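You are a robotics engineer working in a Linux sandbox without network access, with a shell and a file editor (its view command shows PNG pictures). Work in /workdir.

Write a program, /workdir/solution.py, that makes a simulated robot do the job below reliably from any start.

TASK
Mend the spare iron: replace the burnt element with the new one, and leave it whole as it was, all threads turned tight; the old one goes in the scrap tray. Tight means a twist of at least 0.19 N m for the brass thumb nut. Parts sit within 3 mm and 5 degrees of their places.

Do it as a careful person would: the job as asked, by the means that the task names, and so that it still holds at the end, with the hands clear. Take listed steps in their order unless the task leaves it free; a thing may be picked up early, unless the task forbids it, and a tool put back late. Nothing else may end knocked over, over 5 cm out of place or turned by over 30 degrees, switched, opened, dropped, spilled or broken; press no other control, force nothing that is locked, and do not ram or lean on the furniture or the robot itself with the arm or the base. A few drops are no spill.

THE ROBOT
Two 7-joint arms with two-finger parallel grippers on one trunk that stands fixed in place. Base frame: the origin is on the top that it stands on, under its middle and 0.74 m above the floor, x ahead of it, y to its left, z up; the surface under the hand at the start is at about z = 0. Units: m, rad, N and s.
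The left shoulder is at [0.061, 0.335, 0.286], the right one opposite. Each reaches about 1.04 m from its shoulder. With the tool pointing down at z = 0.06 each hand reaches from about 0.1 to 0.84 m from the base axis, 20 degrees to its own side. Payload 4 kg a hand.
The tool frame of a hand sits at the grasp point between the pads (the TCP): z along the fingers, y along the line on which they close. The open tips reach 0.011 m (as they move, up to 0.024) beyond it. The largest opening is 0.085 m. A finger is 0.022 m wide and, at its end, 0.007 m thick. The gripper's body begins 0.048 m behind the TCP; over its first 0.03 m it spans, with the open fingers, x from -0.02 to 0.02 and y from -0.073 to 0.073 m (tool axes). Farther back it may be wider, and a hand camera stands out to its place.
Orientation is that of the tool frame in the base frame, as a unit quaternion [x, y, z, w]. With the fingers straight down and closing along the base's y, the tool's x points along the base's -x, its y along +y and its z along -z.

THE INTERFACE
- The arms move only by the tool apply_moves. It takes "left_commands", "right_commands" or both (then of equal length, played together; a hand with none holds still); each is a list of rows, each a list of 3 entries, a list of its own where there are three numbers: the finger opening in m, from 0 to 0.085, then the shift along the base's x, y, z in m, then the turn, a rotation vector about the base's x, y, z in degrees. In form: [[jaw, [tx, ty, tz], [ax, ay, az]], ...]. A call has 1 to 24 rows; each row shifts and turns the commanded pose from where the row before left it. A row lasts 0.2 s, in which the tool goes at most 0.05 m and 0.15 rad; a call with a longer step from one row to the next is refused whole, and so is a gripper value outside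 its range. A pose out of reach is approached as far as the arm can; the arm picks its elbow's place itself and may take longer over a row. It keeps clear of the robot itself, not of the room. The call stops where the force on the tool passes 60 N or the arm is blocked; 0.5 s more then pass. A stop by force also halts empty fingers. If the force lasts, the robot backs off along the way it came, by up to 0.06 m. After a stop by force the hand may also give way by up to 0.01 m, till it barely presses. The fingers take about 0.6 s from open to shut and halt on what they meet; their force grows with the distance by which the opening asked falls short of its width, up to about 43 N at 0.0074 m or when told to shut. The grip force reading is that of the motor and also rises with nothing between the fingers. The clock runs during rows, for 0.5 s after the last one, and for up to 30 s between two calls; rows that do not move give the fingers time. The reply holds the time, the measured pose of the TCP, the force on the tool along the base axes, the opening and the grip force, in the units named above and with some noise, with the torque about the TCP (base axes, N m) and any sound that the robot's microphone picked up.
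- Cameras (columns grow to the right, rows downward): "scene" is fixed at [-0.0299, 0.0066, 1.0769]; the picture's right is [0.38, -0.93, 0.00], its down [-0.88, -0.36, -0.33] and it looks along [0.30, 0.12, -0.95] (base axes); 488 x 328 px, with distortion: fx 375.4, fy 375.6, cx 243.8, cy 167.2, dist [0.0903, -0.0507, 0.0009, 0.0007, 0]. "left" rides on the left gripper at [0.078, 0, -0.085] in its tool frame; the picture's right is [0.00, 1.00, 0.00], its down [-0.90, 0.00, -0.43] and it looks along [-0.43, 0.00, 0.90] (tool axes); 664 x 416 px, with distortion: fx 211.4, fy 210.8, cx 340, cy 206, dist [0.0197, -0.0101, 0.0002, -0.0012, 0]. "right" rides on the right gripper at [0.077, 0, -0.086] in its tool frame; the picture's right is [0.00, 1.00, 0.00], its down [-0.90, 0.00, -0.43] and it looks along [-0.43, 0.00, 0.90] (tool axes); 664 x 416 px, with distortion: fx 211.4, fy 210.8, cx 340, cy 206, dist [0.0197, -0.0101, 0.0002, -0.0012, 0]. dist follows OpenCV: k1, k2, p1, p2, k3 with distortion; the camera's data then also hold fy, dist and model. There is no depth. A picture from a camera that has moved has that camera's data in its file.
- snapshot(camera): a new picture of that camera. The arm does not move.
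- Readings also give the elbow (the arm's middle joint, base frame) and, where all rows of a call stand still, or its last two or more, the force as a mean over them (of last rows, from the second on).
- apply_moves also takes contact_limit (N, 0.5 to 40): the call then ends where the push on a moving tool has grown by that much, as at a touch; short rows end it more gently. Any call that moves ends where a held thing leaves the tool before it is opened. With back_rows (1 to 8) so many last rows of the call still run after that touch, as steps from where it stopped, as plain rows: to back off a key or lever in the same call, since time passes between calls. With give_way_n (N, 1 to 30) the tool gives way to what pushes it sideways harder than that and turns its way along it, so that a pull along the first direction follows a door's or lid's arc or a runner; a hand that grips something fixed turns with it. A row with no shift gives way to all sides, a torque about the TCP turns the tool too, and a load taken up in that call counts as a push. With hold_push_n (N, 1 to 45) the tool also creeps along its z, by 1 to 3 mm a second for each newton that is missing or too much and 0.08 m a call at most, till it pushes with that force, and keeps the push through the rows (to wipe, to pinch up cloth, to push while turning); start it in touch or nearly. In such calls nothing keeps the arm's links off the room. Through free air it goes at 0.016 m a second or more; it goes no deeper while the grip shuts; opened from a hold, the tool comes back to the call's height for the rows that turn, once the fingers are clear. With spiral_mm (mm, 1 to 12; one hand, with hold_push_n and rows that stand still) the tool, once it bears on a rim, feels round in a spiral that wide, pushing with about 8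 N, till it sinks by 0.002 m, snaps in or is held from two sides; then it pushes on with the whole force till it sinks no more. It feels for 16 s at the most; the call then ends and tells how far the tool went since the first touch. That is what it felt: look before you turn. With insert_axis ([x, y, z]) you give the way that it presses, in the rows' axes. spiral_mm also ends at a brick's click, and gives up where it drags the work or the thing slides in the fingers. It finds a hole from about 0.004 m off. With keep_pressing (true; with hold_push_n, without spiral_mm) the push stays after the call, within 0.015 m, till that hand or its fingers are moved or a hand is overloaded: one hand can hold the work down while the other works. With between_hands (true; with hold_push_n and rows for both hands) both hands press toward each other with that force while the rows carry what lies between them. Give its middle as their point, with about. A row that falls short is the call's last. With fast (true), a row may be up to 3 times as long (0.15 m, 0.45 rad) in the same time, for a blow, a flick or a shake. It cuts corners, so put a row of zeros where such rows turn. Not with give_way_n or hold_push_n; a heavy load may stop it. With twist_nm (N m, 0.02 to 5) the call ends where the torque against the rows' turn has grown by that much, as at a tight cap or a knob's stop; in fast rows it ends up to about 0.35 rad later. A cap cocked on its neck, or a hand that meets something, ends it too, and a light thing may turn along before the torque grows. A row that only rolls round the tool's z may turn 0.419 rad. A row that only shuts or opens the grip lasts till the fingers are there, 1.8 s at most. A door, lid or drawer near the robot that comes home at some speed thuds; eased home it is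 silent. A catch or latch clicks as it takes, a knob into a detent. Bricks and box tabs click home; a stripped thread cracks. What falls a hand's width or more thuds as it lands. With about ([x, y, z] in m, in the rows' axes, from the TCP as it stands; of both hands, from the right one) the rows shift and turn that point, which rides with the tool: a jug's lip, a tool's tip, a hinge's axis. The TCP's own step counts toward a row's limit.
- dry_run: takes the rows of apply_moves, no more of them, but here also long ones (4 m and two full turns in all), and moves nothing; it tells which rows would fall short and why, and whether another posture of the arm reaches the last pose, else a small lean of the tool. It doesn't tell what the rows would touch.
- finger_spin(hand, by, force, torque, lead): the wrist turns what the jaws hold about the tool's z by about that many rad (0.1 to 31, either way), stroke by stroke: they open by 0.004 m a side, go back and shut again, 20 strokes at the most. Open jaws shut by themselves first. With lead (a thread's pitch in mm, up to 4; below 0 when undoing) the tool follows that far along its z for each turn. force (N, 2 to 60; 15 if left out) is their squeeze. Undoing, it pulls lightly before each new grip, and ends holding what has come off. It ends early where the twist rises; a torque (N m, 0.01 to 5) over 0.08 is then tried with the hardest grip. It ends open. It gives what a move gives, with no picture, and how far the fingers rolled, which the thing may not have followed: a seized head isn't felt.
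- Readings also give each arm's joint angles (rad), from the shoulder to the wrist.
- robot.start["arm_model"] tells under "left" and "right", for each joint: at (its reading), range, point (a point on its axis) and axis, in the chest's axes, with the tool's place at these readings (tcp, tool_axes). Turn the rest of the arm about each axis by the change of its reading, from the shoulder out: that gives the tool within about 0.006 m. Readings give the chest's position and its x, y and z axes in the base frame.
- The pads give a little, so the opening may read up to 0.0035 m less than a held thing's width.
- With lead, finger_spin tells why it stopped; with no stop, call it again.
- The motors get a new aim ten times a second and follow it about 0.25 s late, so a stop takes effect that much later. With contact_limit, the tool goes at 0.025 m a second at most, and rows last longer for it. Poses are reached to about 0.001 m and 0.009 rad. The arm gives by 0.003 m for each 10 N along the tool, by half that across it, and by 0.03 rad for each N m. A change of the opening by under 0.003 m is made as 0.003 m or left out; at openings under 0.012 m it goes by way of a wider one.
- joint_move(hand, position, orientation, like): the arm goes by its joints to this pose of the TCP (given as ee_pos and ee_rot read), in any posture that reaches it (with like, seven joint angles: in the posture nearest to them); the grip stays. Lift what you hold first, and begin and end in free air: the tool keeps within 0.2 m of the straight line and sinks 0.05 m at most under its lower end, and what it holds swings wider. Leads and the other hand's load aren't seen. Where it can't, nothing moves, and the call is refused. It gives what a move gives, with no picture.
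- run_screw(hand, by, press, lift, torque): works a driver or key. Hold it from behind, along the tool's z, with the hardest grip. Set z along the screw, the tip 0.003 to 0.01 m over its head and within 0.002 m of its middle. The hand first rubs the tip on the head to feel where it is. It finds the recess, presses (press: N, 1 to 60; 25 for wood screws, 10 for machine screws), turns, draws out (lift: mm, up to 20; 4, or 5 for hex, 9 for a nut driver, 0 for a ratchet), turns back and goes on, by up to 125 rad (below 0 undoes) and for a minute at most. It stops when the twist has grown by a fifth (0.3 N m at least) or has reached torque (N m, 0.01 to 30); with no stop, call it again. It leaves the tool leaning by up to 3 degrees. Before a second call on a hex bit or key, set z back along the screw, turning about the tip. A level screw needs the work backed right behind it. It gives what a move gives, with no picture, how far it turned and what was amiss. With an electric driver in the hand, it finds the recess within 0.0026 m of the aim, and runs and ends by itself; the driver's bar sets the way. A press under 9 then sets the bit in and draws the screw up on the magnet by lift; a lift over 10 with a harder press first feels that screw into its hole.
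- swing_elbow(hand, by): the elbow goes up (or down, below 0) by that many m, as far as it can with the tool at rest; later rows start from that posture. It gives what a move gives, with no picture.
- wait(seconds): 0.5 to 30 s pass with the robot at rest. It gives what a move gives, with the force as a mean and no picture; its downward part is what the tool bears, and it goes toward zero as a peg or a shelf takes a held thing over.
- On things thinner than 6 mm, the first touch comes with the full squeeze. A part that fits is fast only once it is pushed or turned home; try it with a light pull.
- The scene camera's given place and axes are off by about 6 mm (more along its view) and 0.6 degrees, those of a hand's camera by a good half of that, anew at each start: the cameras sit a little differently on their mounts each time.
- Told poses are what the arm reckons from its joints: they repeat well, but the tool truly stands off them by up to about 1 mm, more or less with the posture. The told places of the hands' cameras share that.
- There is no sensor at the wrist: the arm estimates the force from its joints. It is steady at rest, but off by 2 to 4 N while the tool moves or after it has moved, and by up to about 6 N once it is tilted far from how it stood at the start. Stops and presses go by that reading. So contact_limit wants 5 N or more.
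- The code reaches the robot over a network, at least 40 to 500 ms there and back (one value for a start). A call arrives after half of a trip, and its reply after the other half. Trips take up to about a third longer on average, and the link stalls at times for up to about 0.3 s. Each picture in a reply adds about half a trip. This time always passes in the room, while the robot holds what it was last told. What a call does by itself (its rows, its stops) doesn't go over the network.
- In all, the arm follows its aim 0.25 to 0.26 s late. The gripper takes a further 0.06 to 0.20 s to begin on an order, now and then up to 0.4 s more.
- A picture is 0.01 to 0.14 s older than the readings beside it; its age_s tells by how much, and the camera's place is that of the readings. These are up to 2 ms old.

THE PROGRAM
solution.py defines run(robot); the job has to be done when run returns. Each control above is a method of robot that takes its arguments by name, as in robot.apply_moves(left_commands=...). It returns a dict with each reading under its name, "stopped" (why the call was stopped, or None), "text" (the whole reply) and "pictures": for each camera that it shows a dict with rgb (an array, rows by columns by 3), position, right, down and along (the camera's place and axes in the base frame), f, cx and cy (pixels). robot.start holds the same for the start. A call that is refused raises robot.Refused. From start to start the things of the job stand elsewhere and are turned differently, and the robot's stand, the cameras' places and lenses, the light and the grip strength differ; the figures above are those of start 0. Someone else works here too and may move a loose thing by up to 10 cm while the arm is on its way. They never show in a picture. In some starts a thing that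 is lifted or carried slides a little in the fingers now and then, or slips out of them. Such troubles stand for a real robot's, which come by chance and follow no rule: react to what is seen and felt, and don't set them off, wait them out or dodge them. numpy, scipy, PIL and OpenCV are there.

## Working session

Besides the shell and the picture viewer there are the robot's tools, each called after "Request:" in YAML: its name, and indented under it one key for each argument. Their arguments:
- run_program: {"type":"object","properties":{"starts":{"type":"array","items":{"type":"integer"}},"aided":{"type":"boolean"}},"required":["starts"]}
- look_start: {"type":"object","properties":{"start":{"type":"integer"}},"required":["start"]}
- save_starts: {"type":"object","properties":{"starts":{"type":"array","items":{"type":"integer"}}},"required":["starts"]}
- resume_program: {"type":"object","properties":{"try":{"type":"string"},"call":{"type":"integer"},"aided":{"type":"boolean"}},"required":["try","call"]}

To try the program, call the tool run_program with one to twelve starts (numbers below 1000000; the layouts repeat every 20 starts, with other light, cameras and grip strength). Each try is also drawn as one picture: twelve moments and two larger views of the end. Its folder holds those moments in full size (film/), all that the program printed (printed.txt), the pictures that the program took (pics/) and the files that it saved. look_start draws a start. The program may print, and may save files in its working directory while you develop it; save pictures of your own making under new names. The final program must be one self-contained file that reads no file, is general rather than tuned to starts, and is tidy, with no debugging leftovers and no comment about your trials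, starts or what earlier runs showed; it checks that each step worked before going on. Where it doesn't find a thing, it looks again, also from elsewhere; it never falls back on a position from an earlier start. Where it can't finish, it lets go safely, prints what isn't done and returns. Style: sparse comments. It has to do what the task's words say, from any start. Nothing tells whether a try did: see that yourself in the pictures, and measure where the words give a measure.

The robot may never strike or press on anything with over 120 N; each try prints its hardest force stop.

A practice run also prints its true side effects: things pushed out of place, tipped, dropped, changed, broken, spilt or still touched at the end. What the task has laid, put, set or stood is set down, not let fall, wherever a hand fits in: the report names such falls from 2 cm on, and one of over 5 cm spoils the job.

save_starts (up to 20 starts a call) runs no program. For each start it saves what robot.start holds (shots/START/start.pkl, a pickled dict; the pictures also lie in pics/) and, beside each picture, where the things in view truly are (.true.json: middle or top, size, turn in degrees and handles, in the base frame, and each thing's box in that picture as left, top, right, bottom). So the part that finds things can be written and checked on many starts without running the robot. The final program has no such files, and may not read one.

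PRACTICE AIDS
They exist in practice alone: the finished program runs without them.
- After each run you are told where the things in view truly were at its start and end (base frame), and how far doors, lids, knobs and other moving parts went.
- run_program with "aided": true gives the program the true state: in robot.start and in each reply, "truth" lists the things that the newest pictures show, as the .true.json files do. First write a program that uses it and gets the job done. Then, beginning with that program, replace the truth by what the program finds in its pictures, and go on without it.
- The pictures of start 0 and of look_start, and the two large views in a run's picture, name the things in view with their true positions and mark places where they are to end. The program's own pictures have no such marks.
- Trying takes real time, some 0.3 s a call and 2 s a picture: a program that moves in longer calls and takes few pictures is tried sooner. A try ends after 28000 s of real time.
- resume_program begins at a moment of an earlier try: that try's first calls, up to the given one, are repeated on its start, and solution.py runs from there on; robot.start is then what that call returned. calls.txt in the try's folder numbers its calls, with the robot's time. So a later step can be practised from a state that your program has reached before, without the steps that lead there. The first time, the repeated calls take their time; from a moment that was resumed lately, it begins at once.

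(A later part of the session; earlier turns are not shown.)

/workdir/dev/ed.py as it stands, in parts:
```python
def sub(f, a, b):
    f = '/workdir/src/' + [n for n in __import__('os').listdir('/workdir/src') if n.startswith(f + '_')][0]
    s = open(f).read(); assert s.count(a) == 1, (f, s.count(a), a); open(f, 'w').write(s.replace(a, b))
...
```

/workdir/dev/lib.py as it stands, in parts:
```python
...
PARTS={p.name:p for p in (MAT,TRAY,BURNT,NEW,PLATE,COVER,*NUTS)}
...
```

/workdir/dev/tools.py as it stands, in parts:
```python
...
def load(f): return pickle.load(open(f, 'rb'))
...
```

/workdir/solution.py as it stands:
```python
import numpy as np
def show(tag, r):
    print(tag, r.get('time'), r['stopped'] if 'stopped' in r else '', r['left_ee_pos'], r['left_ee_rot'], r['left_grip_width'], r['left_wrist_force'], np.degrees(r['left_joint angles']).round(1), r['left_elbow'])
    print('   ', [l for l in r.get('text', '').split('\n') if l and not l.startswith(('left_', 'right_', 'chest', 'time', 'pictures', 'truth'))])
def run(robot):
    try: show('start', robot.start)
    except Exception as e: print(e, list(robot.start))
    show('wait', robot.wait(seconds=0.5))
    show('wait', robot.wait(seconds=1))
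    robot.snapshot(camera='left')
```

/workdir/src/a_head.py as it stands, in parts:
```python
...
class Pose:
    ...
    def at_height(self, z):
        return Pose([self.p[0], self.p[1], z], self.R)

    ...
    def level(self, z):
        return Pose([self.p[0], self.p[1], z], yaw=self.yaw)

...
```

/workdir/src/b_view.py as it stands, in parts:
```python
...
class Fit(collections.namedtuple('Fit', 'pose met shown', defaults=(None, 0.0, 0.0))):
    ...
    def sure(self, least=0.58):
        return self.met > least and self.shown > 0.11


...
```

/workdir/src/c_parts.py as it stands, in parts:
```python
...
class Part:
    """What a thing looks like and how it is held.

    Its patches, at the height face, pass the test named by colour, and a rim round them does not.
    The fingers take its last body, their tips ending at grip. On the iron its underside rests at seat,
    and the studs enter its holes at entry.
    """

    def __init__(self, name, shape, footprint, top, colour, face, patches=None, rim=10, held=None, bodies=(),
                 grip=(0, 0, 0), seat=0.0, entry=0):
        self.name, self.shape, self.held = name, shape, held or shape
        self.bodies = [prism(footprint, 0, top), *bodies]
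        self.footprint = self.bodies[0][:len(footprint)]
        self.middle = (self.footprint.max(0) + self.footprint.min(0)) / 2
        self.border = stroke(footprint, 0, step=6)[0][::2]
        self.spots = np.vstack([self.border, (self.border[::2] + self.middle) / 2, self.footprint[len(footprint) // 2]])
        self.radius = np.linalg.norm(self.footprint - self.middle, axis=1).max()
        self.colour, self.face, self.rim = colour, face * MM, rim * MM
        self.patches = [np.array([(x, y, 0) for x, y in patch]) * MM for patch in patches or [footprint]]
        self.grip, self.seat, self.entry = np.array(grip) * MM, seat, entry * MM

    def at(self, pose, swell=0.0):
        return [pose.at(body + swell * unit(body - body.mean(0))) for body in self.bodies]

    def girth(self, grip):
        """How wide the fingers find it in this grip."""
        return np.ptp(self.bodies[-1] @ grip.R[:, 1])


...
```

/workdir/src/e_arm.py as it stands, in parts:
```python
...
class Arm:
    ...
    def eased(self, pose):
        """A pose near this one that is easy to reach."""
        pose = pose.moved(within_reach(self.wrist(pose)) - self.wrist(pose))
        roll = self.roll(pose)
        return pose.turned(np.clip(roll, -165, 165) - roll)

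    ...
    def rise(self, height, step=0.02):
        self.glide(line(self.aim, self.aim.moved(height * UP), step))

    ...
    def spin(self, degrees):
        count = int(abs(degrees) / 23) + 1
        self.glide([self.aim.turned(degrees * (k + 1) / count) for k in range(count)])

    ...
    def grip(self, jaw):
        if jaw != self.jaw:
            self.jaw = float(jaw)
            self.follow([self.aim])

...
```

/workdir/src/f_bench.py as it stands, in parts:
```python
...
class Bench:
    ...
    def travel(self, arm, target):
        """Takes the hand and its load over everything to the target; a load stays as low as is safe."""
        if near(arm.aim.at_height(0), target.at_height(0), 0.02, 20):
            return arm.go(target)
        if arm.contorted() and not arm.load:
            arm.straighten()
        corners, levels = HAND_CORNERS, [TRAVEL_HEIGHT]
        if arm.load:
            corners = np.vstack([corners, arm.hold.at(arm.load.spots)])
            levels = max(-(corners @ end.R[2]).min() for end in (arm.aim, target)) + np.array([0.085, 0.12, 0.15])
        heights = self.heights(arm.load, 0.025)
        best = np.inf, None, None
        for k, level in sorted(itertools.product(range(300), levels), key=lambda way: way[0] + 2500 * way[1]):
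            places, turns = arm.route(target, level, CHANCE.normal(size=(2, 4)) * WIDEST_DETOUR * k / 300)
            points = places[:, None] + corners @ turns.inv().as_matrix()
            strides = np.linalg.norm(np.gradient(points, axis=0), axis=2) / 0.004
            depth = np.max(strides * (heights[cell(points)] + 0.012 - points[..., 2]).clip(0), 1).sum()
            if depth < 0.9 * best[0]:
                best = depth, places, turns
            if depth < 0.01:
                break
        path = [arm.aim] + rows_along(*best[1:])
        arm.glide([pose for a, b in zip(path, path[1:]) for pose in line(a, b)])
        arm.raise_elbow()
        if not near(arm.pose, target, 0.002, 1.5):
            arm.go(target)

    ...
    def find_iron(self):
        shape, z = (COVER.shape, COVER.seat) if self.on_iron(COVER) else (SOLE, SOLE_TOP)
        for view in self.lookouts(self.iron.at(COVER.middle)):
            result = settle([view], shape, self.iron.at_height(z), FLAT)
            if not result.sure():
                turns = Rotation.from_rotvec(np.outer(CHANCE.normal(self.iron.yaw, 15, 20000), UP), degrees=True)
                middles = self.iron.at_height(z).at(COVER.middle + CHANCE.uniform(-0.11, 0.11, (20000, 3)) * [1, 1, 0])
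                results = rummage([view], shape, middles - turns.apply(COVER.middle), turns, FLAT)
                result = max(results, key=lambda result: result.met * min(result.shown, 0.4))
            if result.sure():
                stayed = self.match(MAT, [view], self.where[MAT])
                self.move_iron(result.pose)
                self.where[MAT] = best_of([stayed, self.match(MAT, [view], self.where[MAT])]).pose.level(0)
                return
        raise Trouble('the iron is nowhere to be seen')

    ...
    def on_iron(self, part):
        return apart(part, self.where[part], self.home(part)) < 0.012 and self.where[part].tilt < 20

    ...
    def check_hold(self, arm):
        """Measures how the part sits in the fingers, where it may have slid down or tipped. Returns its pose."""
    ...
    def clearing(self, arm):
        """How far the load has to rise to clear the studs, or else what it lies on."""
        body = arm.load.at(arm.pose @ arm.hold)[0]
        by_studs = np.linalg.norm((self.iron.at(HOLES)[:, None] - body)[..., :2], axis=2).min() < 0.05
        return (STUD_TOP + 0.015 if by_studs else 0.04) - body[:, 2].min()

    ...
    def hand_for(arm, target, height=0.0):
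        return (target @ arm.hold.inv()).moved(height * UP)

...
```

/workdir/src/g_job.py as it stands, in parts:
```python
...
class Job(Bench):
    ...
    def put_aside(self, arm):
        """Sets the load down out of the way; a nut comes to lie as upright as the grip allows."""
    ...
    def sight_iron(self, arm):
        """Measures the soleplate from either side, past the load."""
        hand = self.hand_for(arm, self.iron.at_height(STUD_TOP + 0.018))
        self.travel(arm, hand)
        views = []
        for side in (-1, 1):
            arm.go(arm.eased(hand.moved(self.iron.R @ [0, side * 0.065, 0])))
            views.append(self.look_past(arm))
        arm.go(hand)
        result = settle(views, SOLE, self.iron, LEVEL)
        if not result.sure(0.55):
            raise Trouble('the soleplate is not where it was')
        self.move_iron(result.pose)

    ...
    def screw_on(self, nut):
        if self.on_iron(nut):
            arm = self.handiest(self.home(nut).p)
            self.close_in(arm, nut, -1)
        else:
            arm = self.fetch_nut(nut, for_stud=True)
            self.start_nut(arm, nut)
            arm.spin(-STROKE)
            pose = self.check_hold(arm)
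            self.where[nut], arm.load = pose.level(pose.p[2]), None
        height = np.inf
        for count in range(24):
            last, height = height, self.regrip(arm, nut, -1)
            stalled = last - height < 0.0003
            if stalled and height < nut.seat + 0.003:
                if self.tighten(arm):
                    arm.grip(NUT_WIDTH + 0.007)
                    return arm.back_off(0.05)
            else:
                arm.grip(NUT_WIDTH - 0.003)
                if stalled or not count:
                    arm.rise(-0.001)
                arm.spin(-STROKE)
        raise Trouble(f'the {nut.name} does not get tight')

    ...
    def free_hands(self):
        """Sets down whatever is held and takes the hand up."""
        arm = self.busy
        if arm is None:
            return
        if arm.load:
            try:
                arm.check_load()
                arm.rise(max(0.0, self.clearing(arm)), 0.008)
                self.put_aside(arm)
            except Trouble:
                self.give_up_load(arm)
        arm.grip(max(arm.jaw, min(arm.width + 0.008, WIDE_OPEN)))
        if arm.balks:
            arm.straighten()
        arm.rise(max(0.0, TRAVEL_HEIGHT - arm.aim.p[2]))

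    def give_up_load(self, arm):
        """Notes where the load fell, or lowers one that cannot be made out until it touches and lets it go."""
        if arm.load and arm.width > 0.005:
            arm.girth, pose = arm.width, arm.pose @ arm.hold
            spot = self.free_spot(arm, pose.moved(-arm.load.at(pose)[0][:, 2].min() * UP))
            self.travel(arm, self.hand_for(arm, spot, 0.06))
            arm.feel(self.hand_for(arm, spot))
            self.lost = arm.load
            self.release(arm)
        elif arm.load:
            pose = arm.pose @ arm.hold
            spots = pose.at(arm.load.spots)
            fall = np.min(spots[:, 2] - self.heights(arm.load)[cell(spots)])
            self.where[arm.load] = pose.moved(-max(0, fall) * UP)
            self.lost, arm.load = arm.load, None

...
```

```bash
cd /workdir; grep "settle \[v[0-9]*\] sole" runs/0[23]*/log.txt | awk '{ if ($(NF-2) < 0.9) print }' | cut -c1-200; cat dev/ed.py; cat build.py
```

```text
runs/026_start19/log.txt: 253  446.6    settle [v57] sole (276.3 74.4 20.2 y-89.48 t0.00) d [-0.8 -2.9  0. ] [-0.    0.    0.73] met 0.86 vis 0.59
runs/033_start69/log.txt: 375  808.3    settle [v89] sole (269.6 40.8 20.2 y-90.26 t0.00) d [-20.5 -12.6   0. ] [-0.    0.   -0.24] met 0.60 vis 0.56
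runs/033_start69/log.txt: 408  867.9    settle [v97] sole (268.3 41.6 20.2 y-90.08 t0.00) d [-0.8 -1.3  0. ] [-0.    0.    0.17] met 0.59 vis 0.60
runs/033_start69/log.txt: 441  924.1    settle [v105] sole (268.5 41.6 20.2 y-90.16 t0.00) d [0.  0.2 0. ] [ 0.   -0.   -0.08] met 0.56 vis 0.60
runs/033_start71/log.txt: 389  731.9    settle [v91] sole (217.1 165.6 20.2 y-86.44 t0.00) d [  7.3 -14.8   0. ] [-0.    0.    3.48] met 0.51 vis 0.56
runs/033_start71/log.txt: 422  778.8    settle [v99] sole (219.6 192.7 20.2 y-89.66 t0.00) d [-0.2  0.3  0. ] [-0.    0.    0.27] met 0.66 vis 0.56
runs/033_start71/log.txt: 453  827.6    settle [v107] sole (217.5 192.9 20.2 y-89.62 t0.00) d [-0.2 -2.1  0. ] [-0.    0.    0.04] met 0.52 vis 0.59
runs/033_start71/log.txt: 455  830.0    settle [v108] sole (222.0 192.2 20.2 y-88.68 t0.00) d [0.5 2.4 0. ] [0.   0.   0.98] met 0.68 vis 0.46
runs/033_start71/log.txt: 486  871.9    settle [v116] sole (217.9 193.1 20.2 y-89.26 t0.00) d [-0.9 -4.1  0. ] [-0.    0.   -0.58] met 0.58 vis 0.56
runs/033_start71/log.txt: 488  874.4    settle [v117] sole (222.1 192.6 20.2 y-88.27 t0.00) d [-0.3  0.1  0. ] [-0.    0.    0.41] met 0.62 vis 0.46
runs/033_start71/log.txt: 518  915.3    settle [v125] sole (217.8 192.9 20.2 y-88.96 t0.00) d [-0.4 -4.3  0. ] [-0.    0.   -0.69] met 0.55 vis 0.56
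def sub(f, a, b):
    f = '/workdir/src/' + [n for n in __import__('os').listdir('/workdir/src') if n.startswith(f + '_')][0]
    s = open(f).read(); assert s.count(a) == 1, (f, s.count(a), a); open(f, 'w').write(s.replace(a, b))
def swap(f, start, end, new):
    """Replaces from the text start up to (not including) the text end."""
    f = '/workdir/src/' + [n for n in __import__('os').listdir('/workdir/src') if n.startswith(f + '_')][0]
    s = open(f).read(); assert s.count(start) == 1, (f, start); a = s.index(start); b = s.index(end, a + 1) if end else len(s)
    open(f, 'w').write(s[:a] + new + s[b:])
"""python build.py final | dev [last=N] [tries=N] [resume=RUN:STEP] [drops=nut:0.5,plate:0.3,max:3,tip:1,seed:0] [skip=3,4]"""
import sys, glob, pickle
src = ''.join(open(f).read() for f in sorted(glob.glob('/workdir/src/*.py')))
if sys.argv[1] == 'dev':
    o = dict(a.split('=') for a in sys.argv[2:]); state, first = None, 0
    if 'resume' in o:
        run, first = o['resume'].split(':'); d = glob.glob(f'/workdir/runs/{run}*')[0]
        state = pickle.load(open(f'{d}/state{first}.pkl', 'rb')); print(d, 'call', state['calls'])
    model = {k: {'point': v['point']} for k, v in pickle.load(open('/workdir/shots/0/start.pkl', 'rb'))['arm_model'].items()}
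    src += open('/workdir/dev/tail.py').read() + f"FIRST, LAST, TRIES = {first}, {o.get('last', 10)}, {o.get('tries', 4)}\nSTATE = {state!r}\nARM_MODEL = {model!r}\nDROPS = dict({o.get('drops', '').replace(':', '=')})\nSKIP = [{o.get('skip', '')}]\n"
    if 'extra' in o: src += open(o['extra']).read()
compile(src, 'solution.py', 'exec'); open('/workdir/solution.py', 'w').write(src); print(src.count('\n'), 'lines')
```

```bash
cd /workdir; cat > dev/e1.py <<'E'
import sys; sys.path.insert(0,'dev')
from ed import *
sub('c', """    The fingers take its last body, their tips ending at grip. On the iron its underside rests at seat,
    and the studs enter its holes at entry.
""", """    The fingers take its last body, their tips ending at grip; held off its middle, it may tip and hang lower
    by sag. On the iron its underside rests at seat, and the studs enter its holes at entry.
""")
sub('c', """        self.grip, self.seat, self.entry = np.array(grip) * MM, seat, entry * MM
""", """        self.grip, self.seat, self.entry = np.array(grip) * MM, seat, entry * MM
        self.sag = abs(self.grip - self.middle)[0] / 2
""")
sub('f', "arm.hold.at(arm.load.spots)])", "arm.hold.at(arm.load.spots - arm.load.sag * UP)])")
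sub('f', """        shape, z = (COVER.shape, COVER.seat) if self.on_iron(COVER) else (SOLE, SOLE_TOP)
""", """        shape, z, least = (COVER.shape, COVER.seat, 0.58) if self.on_iron(COVER) else (SOLE, SOLE_TOP, 0.72)
""")
sub('f', """            if not result.sure():
                turns = Rotation.from_rotvec""", """            if not result.sure(least):
                turns = Rotation.from_rotvec""")
sub('f', """            if result.sure():
                stayed =""", """            if result.sure(least):
                stayed =""")
sub('g', """        hand = self.hand_for(arm, self.iron.at_height(STUD_TOP + 0.018))
""", """        hand = arm.eased(self.hand_for(arm, self.iron.at_height(STUD_TOP + 0.018), arm.load.sag))
""")
sub('g', "if not result.sure(0.55):", "if not result.sure(0.72):")
sub('g', """                arm.rise(max(0.0, self.clearing(arm)), 0.008)
                self.put_aside(arm)
""", """                arm.rise(max(0.0, self.clearing(arm) + arm.load.sag), 0.008)
                self.check_hold(arm)
                self.put_aside(arm)
""")
sub('g', """            self.travel(arm, self.hand_for(arm, spot, 0.06))
""", """            arm.rise(max(0.0, 0.12 - arm.load.at(pose)[0][:, 2].min()), 0.008)
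            self.travel(arm, arm.eased(self.hand_for(arm, spot, 0.12)))
            arm.go(self.hand_for(arm, spot, 0.06))
""")
E
python dev/e1.py; python - <<'E'
exec(open('/workdir/dev/lib.py').read())
for p in PARTS.values(): print(p.name,p.sag)
E
grep -n "def give_up_load" -A18 src/g_job.py
```

```text
mat 0.0
scrap tray 0.0
burnt element 0.030999999999999996
new element 0.030999999999999996
pressure plate 0.005499999999999998
cover 0.005600000000000001
heel nut 0.0
nose nut 0.0
292:    def give_up_load(self, arm):
293-        """Notes where the load fell, or lowers one that cannot be made out until it touches and lets it go."""
294-        if arm.load and arm.width > 0.005:
295-            arm.girth, pose = arm.width, arm.pose @ arm.hold
296-            spot = self.free_spot(arm, pose.moved(-arm.load.at(pose)[0][:, 2].min() * UP))
297-            arm.rise(max(0.0, 0.12 - arm.load.at(pose)[0][:, 2].min()), 0.008)
298-            self.travel(arm, arm.eased(self.hand_for(arm, spot, 0.12)))
299-            arm.go(self.hand_for(arm, spot, 0.06))
300-            arm.feel(self.hand_for(arm, spot))
301-            self.lost = arm.load
302-            self.release(arm)
303-        elif arm.load:
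304-            pose = arm.pose @ arm.hold
305-            spots = pose.at(arm.load.spots)
306-            fall = np.min(spots[:, 2] - self.heights(arm.load)[cell(spots)])
307-            self.where[arm.load] = pose.moved(-max(0, fall) * UP)
308-            self.lost, arm.load = arm.load, None
309-
310-    def recover(self):
```

```bash
cd /workdir; cat > dev/e2.py <<'E'
import sys; sys.path.insert(0,'dev')
from ed import *
sub('g', """            arm.spin(-STROKE)
            pose = self.check_hold(arm)
            self.where[nut], arm.load = pose.level(pose.p[2]), None
        height""", """            self.where[nut], arm.load = Pose(self.where[nut].p), None
            arm.spin(-STROKE)
        height""")
E
python dev/e2.py; python build.py dev tries=7; cat dev/end.py; cat dev/lg.sh
```

```text
1905 lines
"""end state of aided dev runs: offsets of the parts from the soleplate, twist at the stop"""
import re,glob,sys,numpy as np
for f in sorted(glob.glob(f'/workdir/runs/{sys.argv[1]}*/log.txt')):
    L=open(f).read(); T={}; nuts=[]
    for m in re.finditer(r'   T (.*?) \[(.*?)\] (\S+) (\S+)',L[L.rfind('===== 10'):]):
        T[m[1]]=(np.array(m[2].split(','),float)*1e3,float(m[3]),float(m[4]))
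    s=T.get('soleplate'); out=f.split('/')[-2]
    if s:
        for n in ('new element','pressure plate','iron cover'):
            if n in T: out+=' | %s %s %.0f t%.0f'%(n[:5],(T[n][0]-s[0]).round(),T[n][1]-s[1],T[n][2])
    out+=' | spin '+' '.join(re.findall(r'fingers rolled: (\S+)',L))+' T '+' '.join(re.findall(r'spin -90 .*T \[\S+ \S+ (\S+)\]',L))+' | moved %d'%len(re.findall(r'  search ',L))
    print(out)
#!/bin/bash
# lg.sh RUN FROM_CALL TO_CALL [width]: brief log
awk -v a=$2 -v b=$3 '$1>=a && $1<=b' /workdir/runs/$1/log.txt | grep -v " go (\| look [0-9]\|swing_elbow\|   T " | sed 's/  */ /g' | cut -c1-${4:-170}
```

Request:
run_program:
  starts: [209,211,214,217,200,203,205,206,207,212,218,219]
  aided: true

```text
start 209: the program ran to its end; ended at 881 s after 485 calls; force stops 0; side effects: none; picture: runs/035_start209/film.png
truly, at the start (base frame, m): new element middle [0.318, -0.365, 0.012], turned -45.0 degrees; iron cover middle [0.28, -0.078, 0.072], turned -90.0 degrees; brass thumb nut middle [0.28, 0.023, 0.064], turned -90.0 degrees; brass thumb nut middle [0.28, -0.158, 0.064], turned -90.0 degrees; scrap tray top [0.311, 0.262, 0.004], turned -82.0 degrees; iron leaflet middle [0.615, -0.102, 0.133], turned -87.0 degrees; soleplate middle [0.28, -0.078, 0.038], turned -90.0 degrees; scrap tray middle [0.311, 0.262, 0.014], turned -82.0 degrees; rubber service mat middle [0.28, -0.08, 0.005], turned -90.0 degrees
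truly, at the end (base frame, m): iron cover middle [0.28, -0.075, 0.072], turned -90.0 degrees; brass thumb nut middle [0.28, 0.026, 0.064], turned -143.0 degrees; brass thumb nut middle [0.279, -0.155, 0.064], turned -139.0 degrees; burnt element middle [0.312, 0.262, 0.016], turned 98.0 degrees; rubber service mat middle [0.28, -0.079, 0.005], turned -90.0 degrees; soleplate middle [0.28, -0.075, 0.038], turned -90.0 degrees; striped t-shirt middle [0.218, -0.811, 0.032], its own corners (two of the hem, then the upper outer ends) [[0.139, -0.815, 0.001], [0.211, -0.807, 0.001], [0.267, -0.909, 0.001], [0.163, -0.734, 0.001]], the middle of its top edge [0.302, -0.833, 0.005], 20% lying open; iron leaflet middle [0.615, -0.102, 0.133], turned -87.0 degrees
step 10 ok t 878.5 calls 483
The iron is mended.

start 211: the program ran to its end; ended at 895 s after 506 calls; force stops 0; side effects: none; picture: runs/035_start211/film.png
truly, at the start (base frame, m): new element middle [0.26, -0.255, 0.012], turned -108.0 degrees; iron cover middle [0.23, 0.072, 0.072], turned -90.0 degrees; brass thumb nut middle [0.23, 0.173, 0.064], turned -90.0 degrees; brass thumb nut middle [0.23, -0.008, 0.064], turned -90.0 degrees; scrap tray top [0.277, 0.432, 0.004], turned -74.0 degrees; scrap tray middle [0.277, 0.432, 0.014], turned -74.0 degrees; iron leaflet middle [0.573, 0.081, 0.133], turned -92.0 degrees; soleplate middle [0.23, 0.072, 0.038], turned -90.0 degrees; rubber service mat middle [0.23, 0.07, 0.005], turned -90.0 degrees
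truly, at the end (base frame, m): iron cover middle [0.227, 0.071, 0.072], turned -91.0 degrees; brass thumb nut middle [0.229, 0.172, 0.064], turned 109.0 degrees; brass thumb nut middle [0.227, -0.009, 0.064], turned 167.0 degrees; burnt element middle [0.277, 0.432, 0.016], turned -74.0 degrees; scrap tray top [0.277, 0.432, 0.004], turned -74.0 degrees; rubber service mat middle [0.23, 0.07, 0.005], turned -90.0 degrees; soleplate middle [0.228, 0.071, 0.038], turned -91.0 degrees; scrap tray middle [0.277, 0.432, 0.014], turned -74.0 degrees; iron leaflet middle [0.573, 0.081, 0.133], turned -92.0 degrees
step 10 ok t 892.8 calls 504
The iron is mended.

start 214: the program ran to its end; ended at 1023 s after 563 calls; force stops 0; side effects: none; picture: runs/035_start214/film.png
truly, at the start (base frame, m): new element middle [0.309, -0.29, 0.012], turned -19.0 degrees; iron cover middle [0.28, 0.022, 0.072], turned -90.0 degrees; brass thumb nut middle [0.28, 0.123, 0.064], turned -90.0 degrees; brass thumb nut middle [0.28, -0.058, 0.064], turned -90.0 degrees; scrap tray top [0.269, 0.343, 0.004], turned -101.0 degrees; scrap tray middle [0.269, 0.343, 0.014], turned -101.0 degrees; soleplate middle [0.28, 0.022, 0.038], turned -90.0 degrees; rubber service mat middle [0.28, 0.02, 0.005], turned -90.0 degrees; iron leaflet middle [0.618, -0.003, 0.133], turned -89.0 degrees
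truly, at the end (base frame, m): iron cover middle [0.278, 0.023, 0.072], turned -90.0 degrees; brass thumb nut middle [0.279, 0.124, 0.064], turned -135.0 degrees; brass thumb nut middle [0.277, -0.057, 0.064], turned -137.0 degrees; burnt element middle [0.27, 0.344, 0.016], turned 79.0 degrees; rubber service mat middle [0.28, 0.021, 0.005], turned -90.0 degrees; soleplate middle [0.278, 0.023, 0.038], turned -91.0 degrees; striped t-shirt middle [0.218, -0.711, 0.032], its own corners (two of the hem, then the upper outer ends) [[0.139, -0.715, 0.001], [0.211, -0.707, 0.001], [0.268, -0.809, 0.001], [0.164, -0.634, 0.001]], the middle of its top edge [0.302, -0.733, 0.005], 20% lying open; iron leaflet middle [0.618, -0.003, 0.133], turned -89.0 degrees; scrap tray middle [0.269, 0.343, 0.014], turned -101.0 degrees
Trying to screw the heel nut on tight: the heel nut slipped.
step 10 ok t 1021.1 calls 561
The iron is mended.

start 217: the program ran to its end; ended at 906 s after 524 calls; force stops 0; side effects: none; picture: runs/035_start217/film.png
truly, at the start (base frame, m): new element middle [0.269, -0.318, 0.012], turned 150.0 degrees; iron cover middle [0.28, -0.028, 0.072], turned -90.0 degrees; brass thumb nut middle [0.28, 0.073, 0.064], turned -90.0 degrees; brass thumb nut middle [0.28, -0.108, 0.064], turned -90.0 degrees; scrap tray top [0.3, 0.282, 0.004], turned -83.0 degrees; iron leaflet middle [0.633, -0.059, 0.133], turned -90.0 degrees; scrap tray middle [0.3, 0.282, 0.014], turned -83.0 degrees; soleplate middle [0.28, -0.028, 0.038], turned -90.0 degrees; rubber service mat middle [0.28, -0.03, 0.005], turned -90.0 degrees
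truly, at the end (base frame, m): new element middle [0.28, -0.025, 0.033], turned -90.0 degrees; pressure plate middle [0.281, -0.025, 0.036], turned -90.0 degrees; iron cover middle [0.281, -0.026, 0.072], turned -90.0 degrees; brass thumb nut middle [0.281, 0.074, 0.064], turned -118.0 degrees; brass thumb nut middle [0.281, -0.107, 0.064], turned 136.0 degrees; burnt element middle [0.3, 0.283, 0.016], turned 97.0 degrees; scrap tray top [0.3, 0.282, 0.004], turned -83.0 degrees; rubber service mat middle [0.281, -0.029, 0.005], turned -90.0 degrees; soleplate middle [0.281, -0.027, 0.038], turned -90.0 degrees; iron leaflet middle [0.633, -0.059, 0.133], turned -90.0 degrees; scrap tray middle [0.3, 0.282, 0.014], turned -83.0 degrees
step 10 ok t 903.6 calls 522
The iron is mended.

start 200: the program ran to its end; ended at 1007 s after 557 calls; force stops 0; side effects: none; picture: runs/035_start200/film.png
truly, at the start (base frame, m): new element middle [0.344, -0.241, 0.012], turned -9.0 degrees; iron cover middle [0.28, 0.072, 0.072], turned -90.0 degrees; brass thumb nut middle [0.28, 0.173, 0.064], turned -90.0 degrees; brass thumb nut middle [0.28, -0.008, 0.064], turned -90.0 degrees; scrap tray top [0.261, 0.416, 0.004], turned -71.0 degrees; soleplate middle [0.28, 0.072, 0.038], turned -90.0 degrees; rubber service mat middle [0.28, 0.07, 0.005], turned -90.0 degrees; iron leaflet middle [0.615, 0.121, 0.133], turned -92.0 degrees; scrap tray middle [0.261, 0.416, 0.014], turned -71.0 degrees
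truly, at the end (base frame, m): iron cover middle [0.281, 0.071, 0.072], turned -90.0 degrees; brass thumb nut middle [0.282, 0.174, 0.064], turned 20.0 degrees; brass thumb nut middle [0.28, -0.007, 0.064], turned 116.0 degrees; burnt element middle [0.261, 0.418, 0.016], turned 109.0 degrees; scrap tray top [0.261, 0.416, 0.004], turned -71.0 degrees; rubber service mat middle [0.281, 0.07, 0.005], turned -90.0 degrees; soleplate middle [0.281, 0.072, 0.038], turned -91.0 degrees; scrap tray middle [0.261, 0.416, 0.014], turned -71.0 degrees; iron leaflet middle [0.615, 0.121, 0.133], turned -92.0 degrees
Trying to take the pressure plate off: the pressure plate slipped.
step 10 ok t 1004.7 calls 555
The iron is mended.

start 203: the program ran to its end; ended at 979 s after 513 calls; force stops 0; side effects: none; picture: runs/035_start203/film.png
truly, at the start (base frame, m): new element middle [0.276, -0.294, 0.012], turned -106.0 degrees; iron cover middle [0.28, 0.072, 0.072], turned -90.0 degrees; brass thumb nut middle [0.28, 0.173, 0.064], turned -90.0 degrees; brass thumb nut middle [0.28, -0.008, 0.064], turned -90.0 degrees; scrap tray top [0.286, 0.432, 0.004], turned -73.0 degrees; scrap tray middle [0.286, 0.432, 0.014], turned -73.0 degrees; iron leaflet middle [0.618, 0.107, 0.133], turned -91.0 degrees; soleplate middle [0.28, 0.072, 0.038], turned -90.0 degrees; rubber service mat middle [0.28, 0.07, 0.005], turned -90.0 degrees
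truly, at the end (base frame, m): iron cover middle [0.279, 0.07, 0.072], turned -90.0 degrees; brass thumb nut middle [0.281, 0.172, 0.064], turned 171.0 degrees; brass thumb nut middle [0.279, -0.009, 0.064], turned 116.0 degrees; burnt element middle [0.286, 0.431, 0.016], turned -73.0 degrees; scrap tray top [0.286, 0.432, 0.004], turned -73.0 degrees; rubber service mat middle [0.28, 0.07, 0.005], turned -90.0 degrees; soleplate middle [0.28, 0.071, 0.038], turned -90.0 degrees; scrap tray middle [0.286, 0.432, 0.014], turned -73.0 degrees; iron leaflet middle [0.618, 0.107, 0.133], turned -91.0 degrees
step 10 ok t 976.2 calls 511
The iron is mended.

start 205: the program ran to its end; ended at 870 s after 492 calls; force stops 0; side effects: none; picture: runs/035_start205/film.png
truly, at the start (base frame, m): new element middle [0.298, -0.265, 0.012], turned 122.0 degrees; iron cover middle [0.28, 0.022, 0.072], turned -90.0 degrees; brass thumb nut middle [0.28, 0.123, 0.064], turned -90.0 degrees; brass thumb nut middle [0.28, -0.058, 0.064], turned -90.0 degrees; scrap tray top [0.294, 0.345, 0.004], turned -89.0 degrees; iron leaflet middle [0.626, 0.058, 0.133], turned -89.0 degrees; soleplate middle [0.28, 0.022, 0.038], turned -90.0 degrees; rubber service mat middle [0.28, 0.02, 0.005], turned -90.0 degrees; scrap tray middle [0.294, 0.345, 0.014], turned -89.0 degrees
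truly, at the end (base frame, m): new element middle [0.28, 0.02, 0.033], turned -90.0 degrees; pressure plate middle [0.279, 0.021, 0.036], turned -90.0 degrees; iron cover middle [0.279, 0.018, 0.072], turned -90.0 degrees; brass thumb nut middle [0.28, 0.119, 0.064], turned -159.0 degrees; brass thumb nut middle [0.279, -0.062, 0.064], turned -128.0 degrees; burnt element middle [0.295, 0.344, 0.016], turned 92.0 degrees; scrap tray top [0.294, 0.345, 0.004], turned -89.0 degrees; soleplate middle [0.279, 0.018, 0.038], turned -90.0 degrees; rubber service mat middle [0.28, 0.019, 0.005], turned -90.0 degrees; iron leaflet middle [0.626, 0.058, 0.133], turned -89.0 degrees; scrap tray middle [0.294, 0.345, 0.014], turned -89.0 degrees
step 10 ok t 867.4 calls 490
The iron is mended.

start 206: the program ran to its end; ended at 933 s after 505 calls; force stops 0; side effects: none; picture: runs/035_start206/film.png
truly, at the start (base frame, m): new element middle [0.268, -0.319, 0.012], turned 139.0 degrees; iron cover middle [0.28, -0.028, 0.072], turned -90.0 degrees; brass thumb nut middle [0.28, 0.073, 0.064], turned -90.0 degrees; brass thumb nut middle [0.28, -0.108, 0.064], turned -90.0 degrees; scrap tray top [0.333, 0.321, 0.004], turned -76.0 degrees; iron leaflet middle [0.626, -0.069, 0.133], turned -90.0 degrees; scrap tray middle [0.333, 0.321, 0.014], turned -76.0 degrees; rubber service mat middle [0.28, -0.03, 0.005], turned -90.0 degrees; soleplate middle [0.28, -0.028, 0.038], turned -90.0 degrees
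truly, at the end (base frame, m): iron cover middle [0.279, -0.031, 0.072], turned -90.0 degrees; brass thumb nut middle [0.28, 0.071, 0.064], turned -120.0 degrees; brass thumb nut middle [0.278, -0.11, 0.064], turned -137.0 degrees; burnt element middle [0.333, 0.323, 0.016], turned 104.0 degrees; scrap tray top [0.333, 0.321, 0.004], turned -76.0 degrees; rubber service mat middle [0.28, -0.031, 0.005], turned -90.0 degrees; soleplate middle [0.279, -0.03, 0.038], turned -90.0 degrees; iron leaflet middle [0.626, -0.069, 0.133], turned -90.0 degrees; scrap tray middle [0.333, 0.321, 0.014], turned -76.0 degrees
step 10 ok t 930.4 calls 503
The iron is mended.

start 207: the program ran to its end; ended at 931 s after 531 calls; force stops 0; side effects: none; picture: runs/035_start207/film.png
truly, at the start (base frame, m): new element middle [0.306, -0.262, 0.012], turned -12.0 degrees; iron cover middle [0.23, 0.022, 0.072], turned -90.0 degrees; brass thumb nut middle [0.23, 0.123, 0.064], turned -90.0 degrees; brass thumb nut middle [0.23, -0.058, 0.064], turned -90.0 degrees; scrap tray top [0.252, 0.375, 0.004], turned -107.0 degrees; iron leaflet middle [0.568, -0.008, 0.133], turned -91.0 degrees; soleplate middle [0.23, 0.022, 0.038], turned -90.0 degrees; rubber service mat middle [0.23, 0.02, 0.005], turned -90.0 degrees; scrap tray middle [0.252, 0.375, 0.014], turned -107.0 degrees
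truly, at the end (base frame, m): iron cover middle [0.231, 0.021, 0.072], turned -90.0 degrees; brass thumb nut middle [0.231, 0.123, 0.064], turned 112.0 degrees; brass thumb nut middle [0.231, -0.058, 0.064], turned 176.0 degrees; burnt element middle [0.253, 0.376, 0.016], turned 73.0 degrees; scrap tray top [0.252, 0.375, 0.004], turned -107.0 degrees; rubber service mat middle [0.23, 0.02, 0.005], turned -90.0 degrees; soleplate middle [0.231, 0.021, 0.038], turned -90.0 degrees; iron leaflet middle [0.568, -0.008, 0.133], turned -91.0 degrees; scrap tray middle [0.252, 0.375, 0.014], turned -107.0 degrees
step 10 ok t 929.2 calls 529
The iron is mended.

start 212: the program ran to its end; ended at 952 s after 505 calls; force stops 0; side effects: none; picture: runs/035_start212/film.png
truly, at the start (base frame, m): new element middle [0.308, -0.253, 0.012], turned -152.0 degrees; iron cover middle [0.28, 0.072, 0.072], turned -90.0 degrees; brass thumb nut middle [0.28, 0.173, 0.064], turned -90.0 degrees; brass thumb nut middle [0.28, -0.008, 0.064], turned -90.0 degrees; scrap tray top [0.28, 0.394, 0.004], turned -70.0 degrees; soleplate middle [0.28, 0.072, 0.038], turned -90.0 degrees; rubber service mat middle [0.28, 0.07, 0.005], turned -90.0 degrees; iron leaflet middle [0.617, 0.065, 0.133], turned -94.0 degrees; scrap tray middle [0.28, 0.394, 0.014], turned -70.0 degrees
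truly, at the end (base frame, m): iron cover middle [0.28, 0.071, 0.072], turned -90.0 degrees; brass thumb nut middle [0.281, 0.173, 0.064], turned 105.0 degrees; brass thumb nut middle [0.28, -0.008, 0.064], turned 91.0 degrees; burnt element middle [0.28, 0.396, 0.016], turned 110.0 degrees; scrap tray top [0.28, 0.394, 0.004], turned -70.0 degrees; rubber service mat middle [0.28, 0.07, 0.005], turned -90.0 degrees; soleplate middle [0.281, 0.071, 0.038], turned -90.0 degrees; iron leaflet middle [0.617, 0.065, 0.133], turned -94.0 degrees; scrap tray middle [0.28, 0.394, 0.014], turned -70.0 degrees
step 10 ok t 949.5 calls 503
The iron is mended.

start 218: the program ran to its end; ended at 983 s after 633 calls; force stops 0; side effects: none; picture: runs/035_start218/film.png
truly, at the start (base frame, m): new element middle [0.268, -0.281, 0.012], turned -153.0 degrees; iron cover middle [0.28, 0.072, 0.072], turned -90.0 degrees; brass thumb nut middle [0.28, 0.173, 0.064], turned -90.0 degrees; brass thumb nut middle [0.28, -0.008, 0.064], turned -90.0 degrees; scrap tray top [0.264, 0.429, 0.004], turned -80.0 degrees; iron leaflet middle [0.62, 0.077, 0.133], turned -93.0 degrees; soleplate middle [0.28, 0.072, 0.038], turned -90.0 degrees; rubber service mat middle [0.28, 0.07, 0.005], turned -90.0 degrees; scrap tray middle [0.264, 0.429, 0.014], turned -80.0 degrees
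truly, at the end (base frame, m): iron cover middle [0.273, 0.069, 0.072], turned -93.0 degrees; brass thumb nut middle [0.278, 0.171, 0.064], turned 107.0 degrees; brass thumb nut middle [0.271, -0.01, 0.064], turned 96.0 degrees; burnt element middle [0.264, 0.428, 0.016], turned -80.0 degrees; scrap tray top [0.264, 0.429, 0.004], turned -80.0 degrees; rubber service mat middle [0.279, 0.069, 0.005], turned -90.0 degrees; soleplate middle [0.274, 0.07, 0.038], turned -92.0 degrees; scrap tray middle [0.264, 0.429, 0.014], turned -80.0 degrees; iron leaflet middle [0.62, 0.077, 0.133], turned -93.0 degrees
Trying to fit the new element: the new element does not go onto the studs.
step 10 ok t 980.6 calls 631
The iron is mended.

start 219: the program ran to its end; ended at 1032 s after 523 calls; force stops 0; side effects: none; picture: runs/035_start219/film.png
truly, at the start (base frame, m): new element middle [0.322, -0.356, 0.012], turned 17.0 degrees; iron cover middle [0.28, -0.028, 0.072], turned -90.0 degrees; brass thumb nut middle [0.28, 0.073, 0.064], turned -90.0 degrees; brass thumb nut middle [0.28, -0.108, 0.064], turned -90.0 degrees; scrap tray top [0.263, 0.325, 0.004], turned -99.0 degrees; iron leaflet middle [0.616, -0.015, 0.133], turned -87.0 degrees; soleplate middle [0.28, -0.028, 0.038], turned -90.0 degrees; rubber service mat middle [0.28, -0.03, 0.005], turned -90.0 degrees; scrap tray middle [0.263, 0.325, 0.014], turned -99.0 degrees
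truly, at the end (base frame, m): new element middle [0.28, -0.029, 0.033], turned -90.0 degrees; pressure plate middle [0.279, -0.028, 0.036], turned -90.0 degrees; iron cover middle [0.279, -0.029, 0.072], turned -90.0 degrees; brass thumb nut middle [0.28, 0.071, 0.064], turned -118.0 degrees; brass thumb nut middle [0.279, -0.11, 0.064], turned -135.0 degrees; burnt element middle [0.262, 0.326, 0.016], turned 81.0 degrees; scrap tray top [0.263, 0.325, 0.004], turned -99.0 degrees; rubber service mat middle [0.28, -0.031, 0.005], turned -90.0 degrees; soleplate middle [0.28, -0.03, 0.038], turned -90.0 degrees; iron leaflet middle [0.616, -0.015, 0.133], turned -87.0 degrees; scrap tray middle [0.263, 0.325, 0.014], turned -99.0 degrees
step 10 ok t 1029.6 calls 521
The iron is mended.
```

```bash
cd /workdir; python dev/end.py 035; cat dev/h1.py; python dev/h1.py 035; echo; python dev/h1.py 032
```

```text
035_start200 | new e [ 0.  2. -5.] 1 t0 | iron  [ 0. -1. 34.] 1 t0 | spin 0.017 0.017 T 0.2 0.23 | moved 1
035_start203 | new e [-1.  2. -5.] 0 t0 | iron  [-1. -1. 34.] 0 t0 | spin 0.017 0.0 T 0.22 0.06 | moved 0
035_start205 | new e [ 1.  2. -5.] 0 t0 | press [ 0.  3. -2.] 0 t0 | iron  [ 0.  0. 34.] 0 t0 | spin 0.035 0.017 T -0.04 0.3 | moved 0
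035_start206 | new e [ 0.  2. -5.] 0 t0 | iron  [ 0. -1. 34.] 0 t0 | spin 0.017 0.035 T 0.04 0.09 | moved 0
035_start207 | new e [ 0.  3. -5.] 0 t0 | iron  [ 0.  0. 34.] 0 t0 | spin 0.0 0.995 0.035 T -0.09 -0.14 -0.19 | moved 1
035_start209 | new e [ 0.  2. -5.] 0 t0 | iron  [ 0.  0. 34.] 0 t0 | spin 0.017 0.017 T -0.05 0.05 | moved 0
035_start211 | new e [ 0.  2. -5.] 0 t0 | iron  [-1.  0. 34.] 0 t0 | spin 0.017 0.017 T 0.28 0.32 | moved 0
035_start212 | new e [ 0.  2. -5.] 0 t0 | iron  [-1.  0. 34.] 0 t0 | spin 0.0 0.0 T 0.38 0.24 | moved 0
035_start214 | new e [ 0.  2. -5.] 0 t0 | press [ 0.  2. -2.] 0 t0 | iron  [ 0.  0. 34.] 1 t0 | spin 0.017 0.262 T 0.05 0.0 | moved 2
035_start217 | new e [-1.  2. -5.] 0 t0 | press [ 0.  2. -2.] 0 t0 | iron  [ 0.  1. 34.] 0 t0 | spin 0.0 0.017 T 0.27 0.37 | moved 0
035_start218 | new e [ 0.  2. -5.] 0 t0 | iron  [-1. -1. 34.] -1 t0 | spin 0.017 0.017 T 0.2 0.5 | moved 0
035_start219 | new e [ 0.  1. -5.] 0 t0 | press [-1.  2. -2.] 0 t0 | iron  [-1.  1. 34.] 0 t0 | spin 0.0 0.995 0.017 T 0.23 0.0 -0.04 | moved 1
import re,glob,sys,collections
for f in sorted(glob.glob('/workdir/runs/%s_*/log.txt'%sys.argv[1])):
    L=open(f).read().split('\n'); out=[]; step=None
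    for l in L:
        m=re.search(r'===== (\d+)',l)
        if m: step=int(m[1])
        if 'get_past' in l: out.append([step,0])
        if re.search(r'feel .* 6 ->',l) and step in (6,7,8) and out: out[-1][1]+=1
    print(f.split('/')[3], ' '.join('%d:%d'%tuple(o) if o[1]>1 else '.' for o in out))
035_start200 . 6:3 . . 8:3 .
035_start203 . 6:2 . 7:2 . .
035_start205 . . . . . .
035_start206 . . . . . .
035_start207 . . . 7:2 . .
035_start209 . . . . . .
035_start211 . . . . . .
035_start212 . . . . . .
035_start214 . . . . . .
035_start217 . . . 7:2 8:2 .
035_start218 . 6:10 . 6:2 . . 8:2 .
035_start219 . . . . . .

032_start52 . 6:2 . 7:2 8:2 .
032_start53 . 6:3 . . . .
032_start54 . 6:3 . . . . . .
032_start55 . 6:2 . . . .
032_start56 . . . . . .
032_start57 . . . . . .
032_start58 . . . . . .
032_start59 . . . . . .
032_start60 . 6:4 . . . .
032_start61 . . . . 8:2 .
032_start62 . . . . . .
032_start63 . . . 7:2 . .
```

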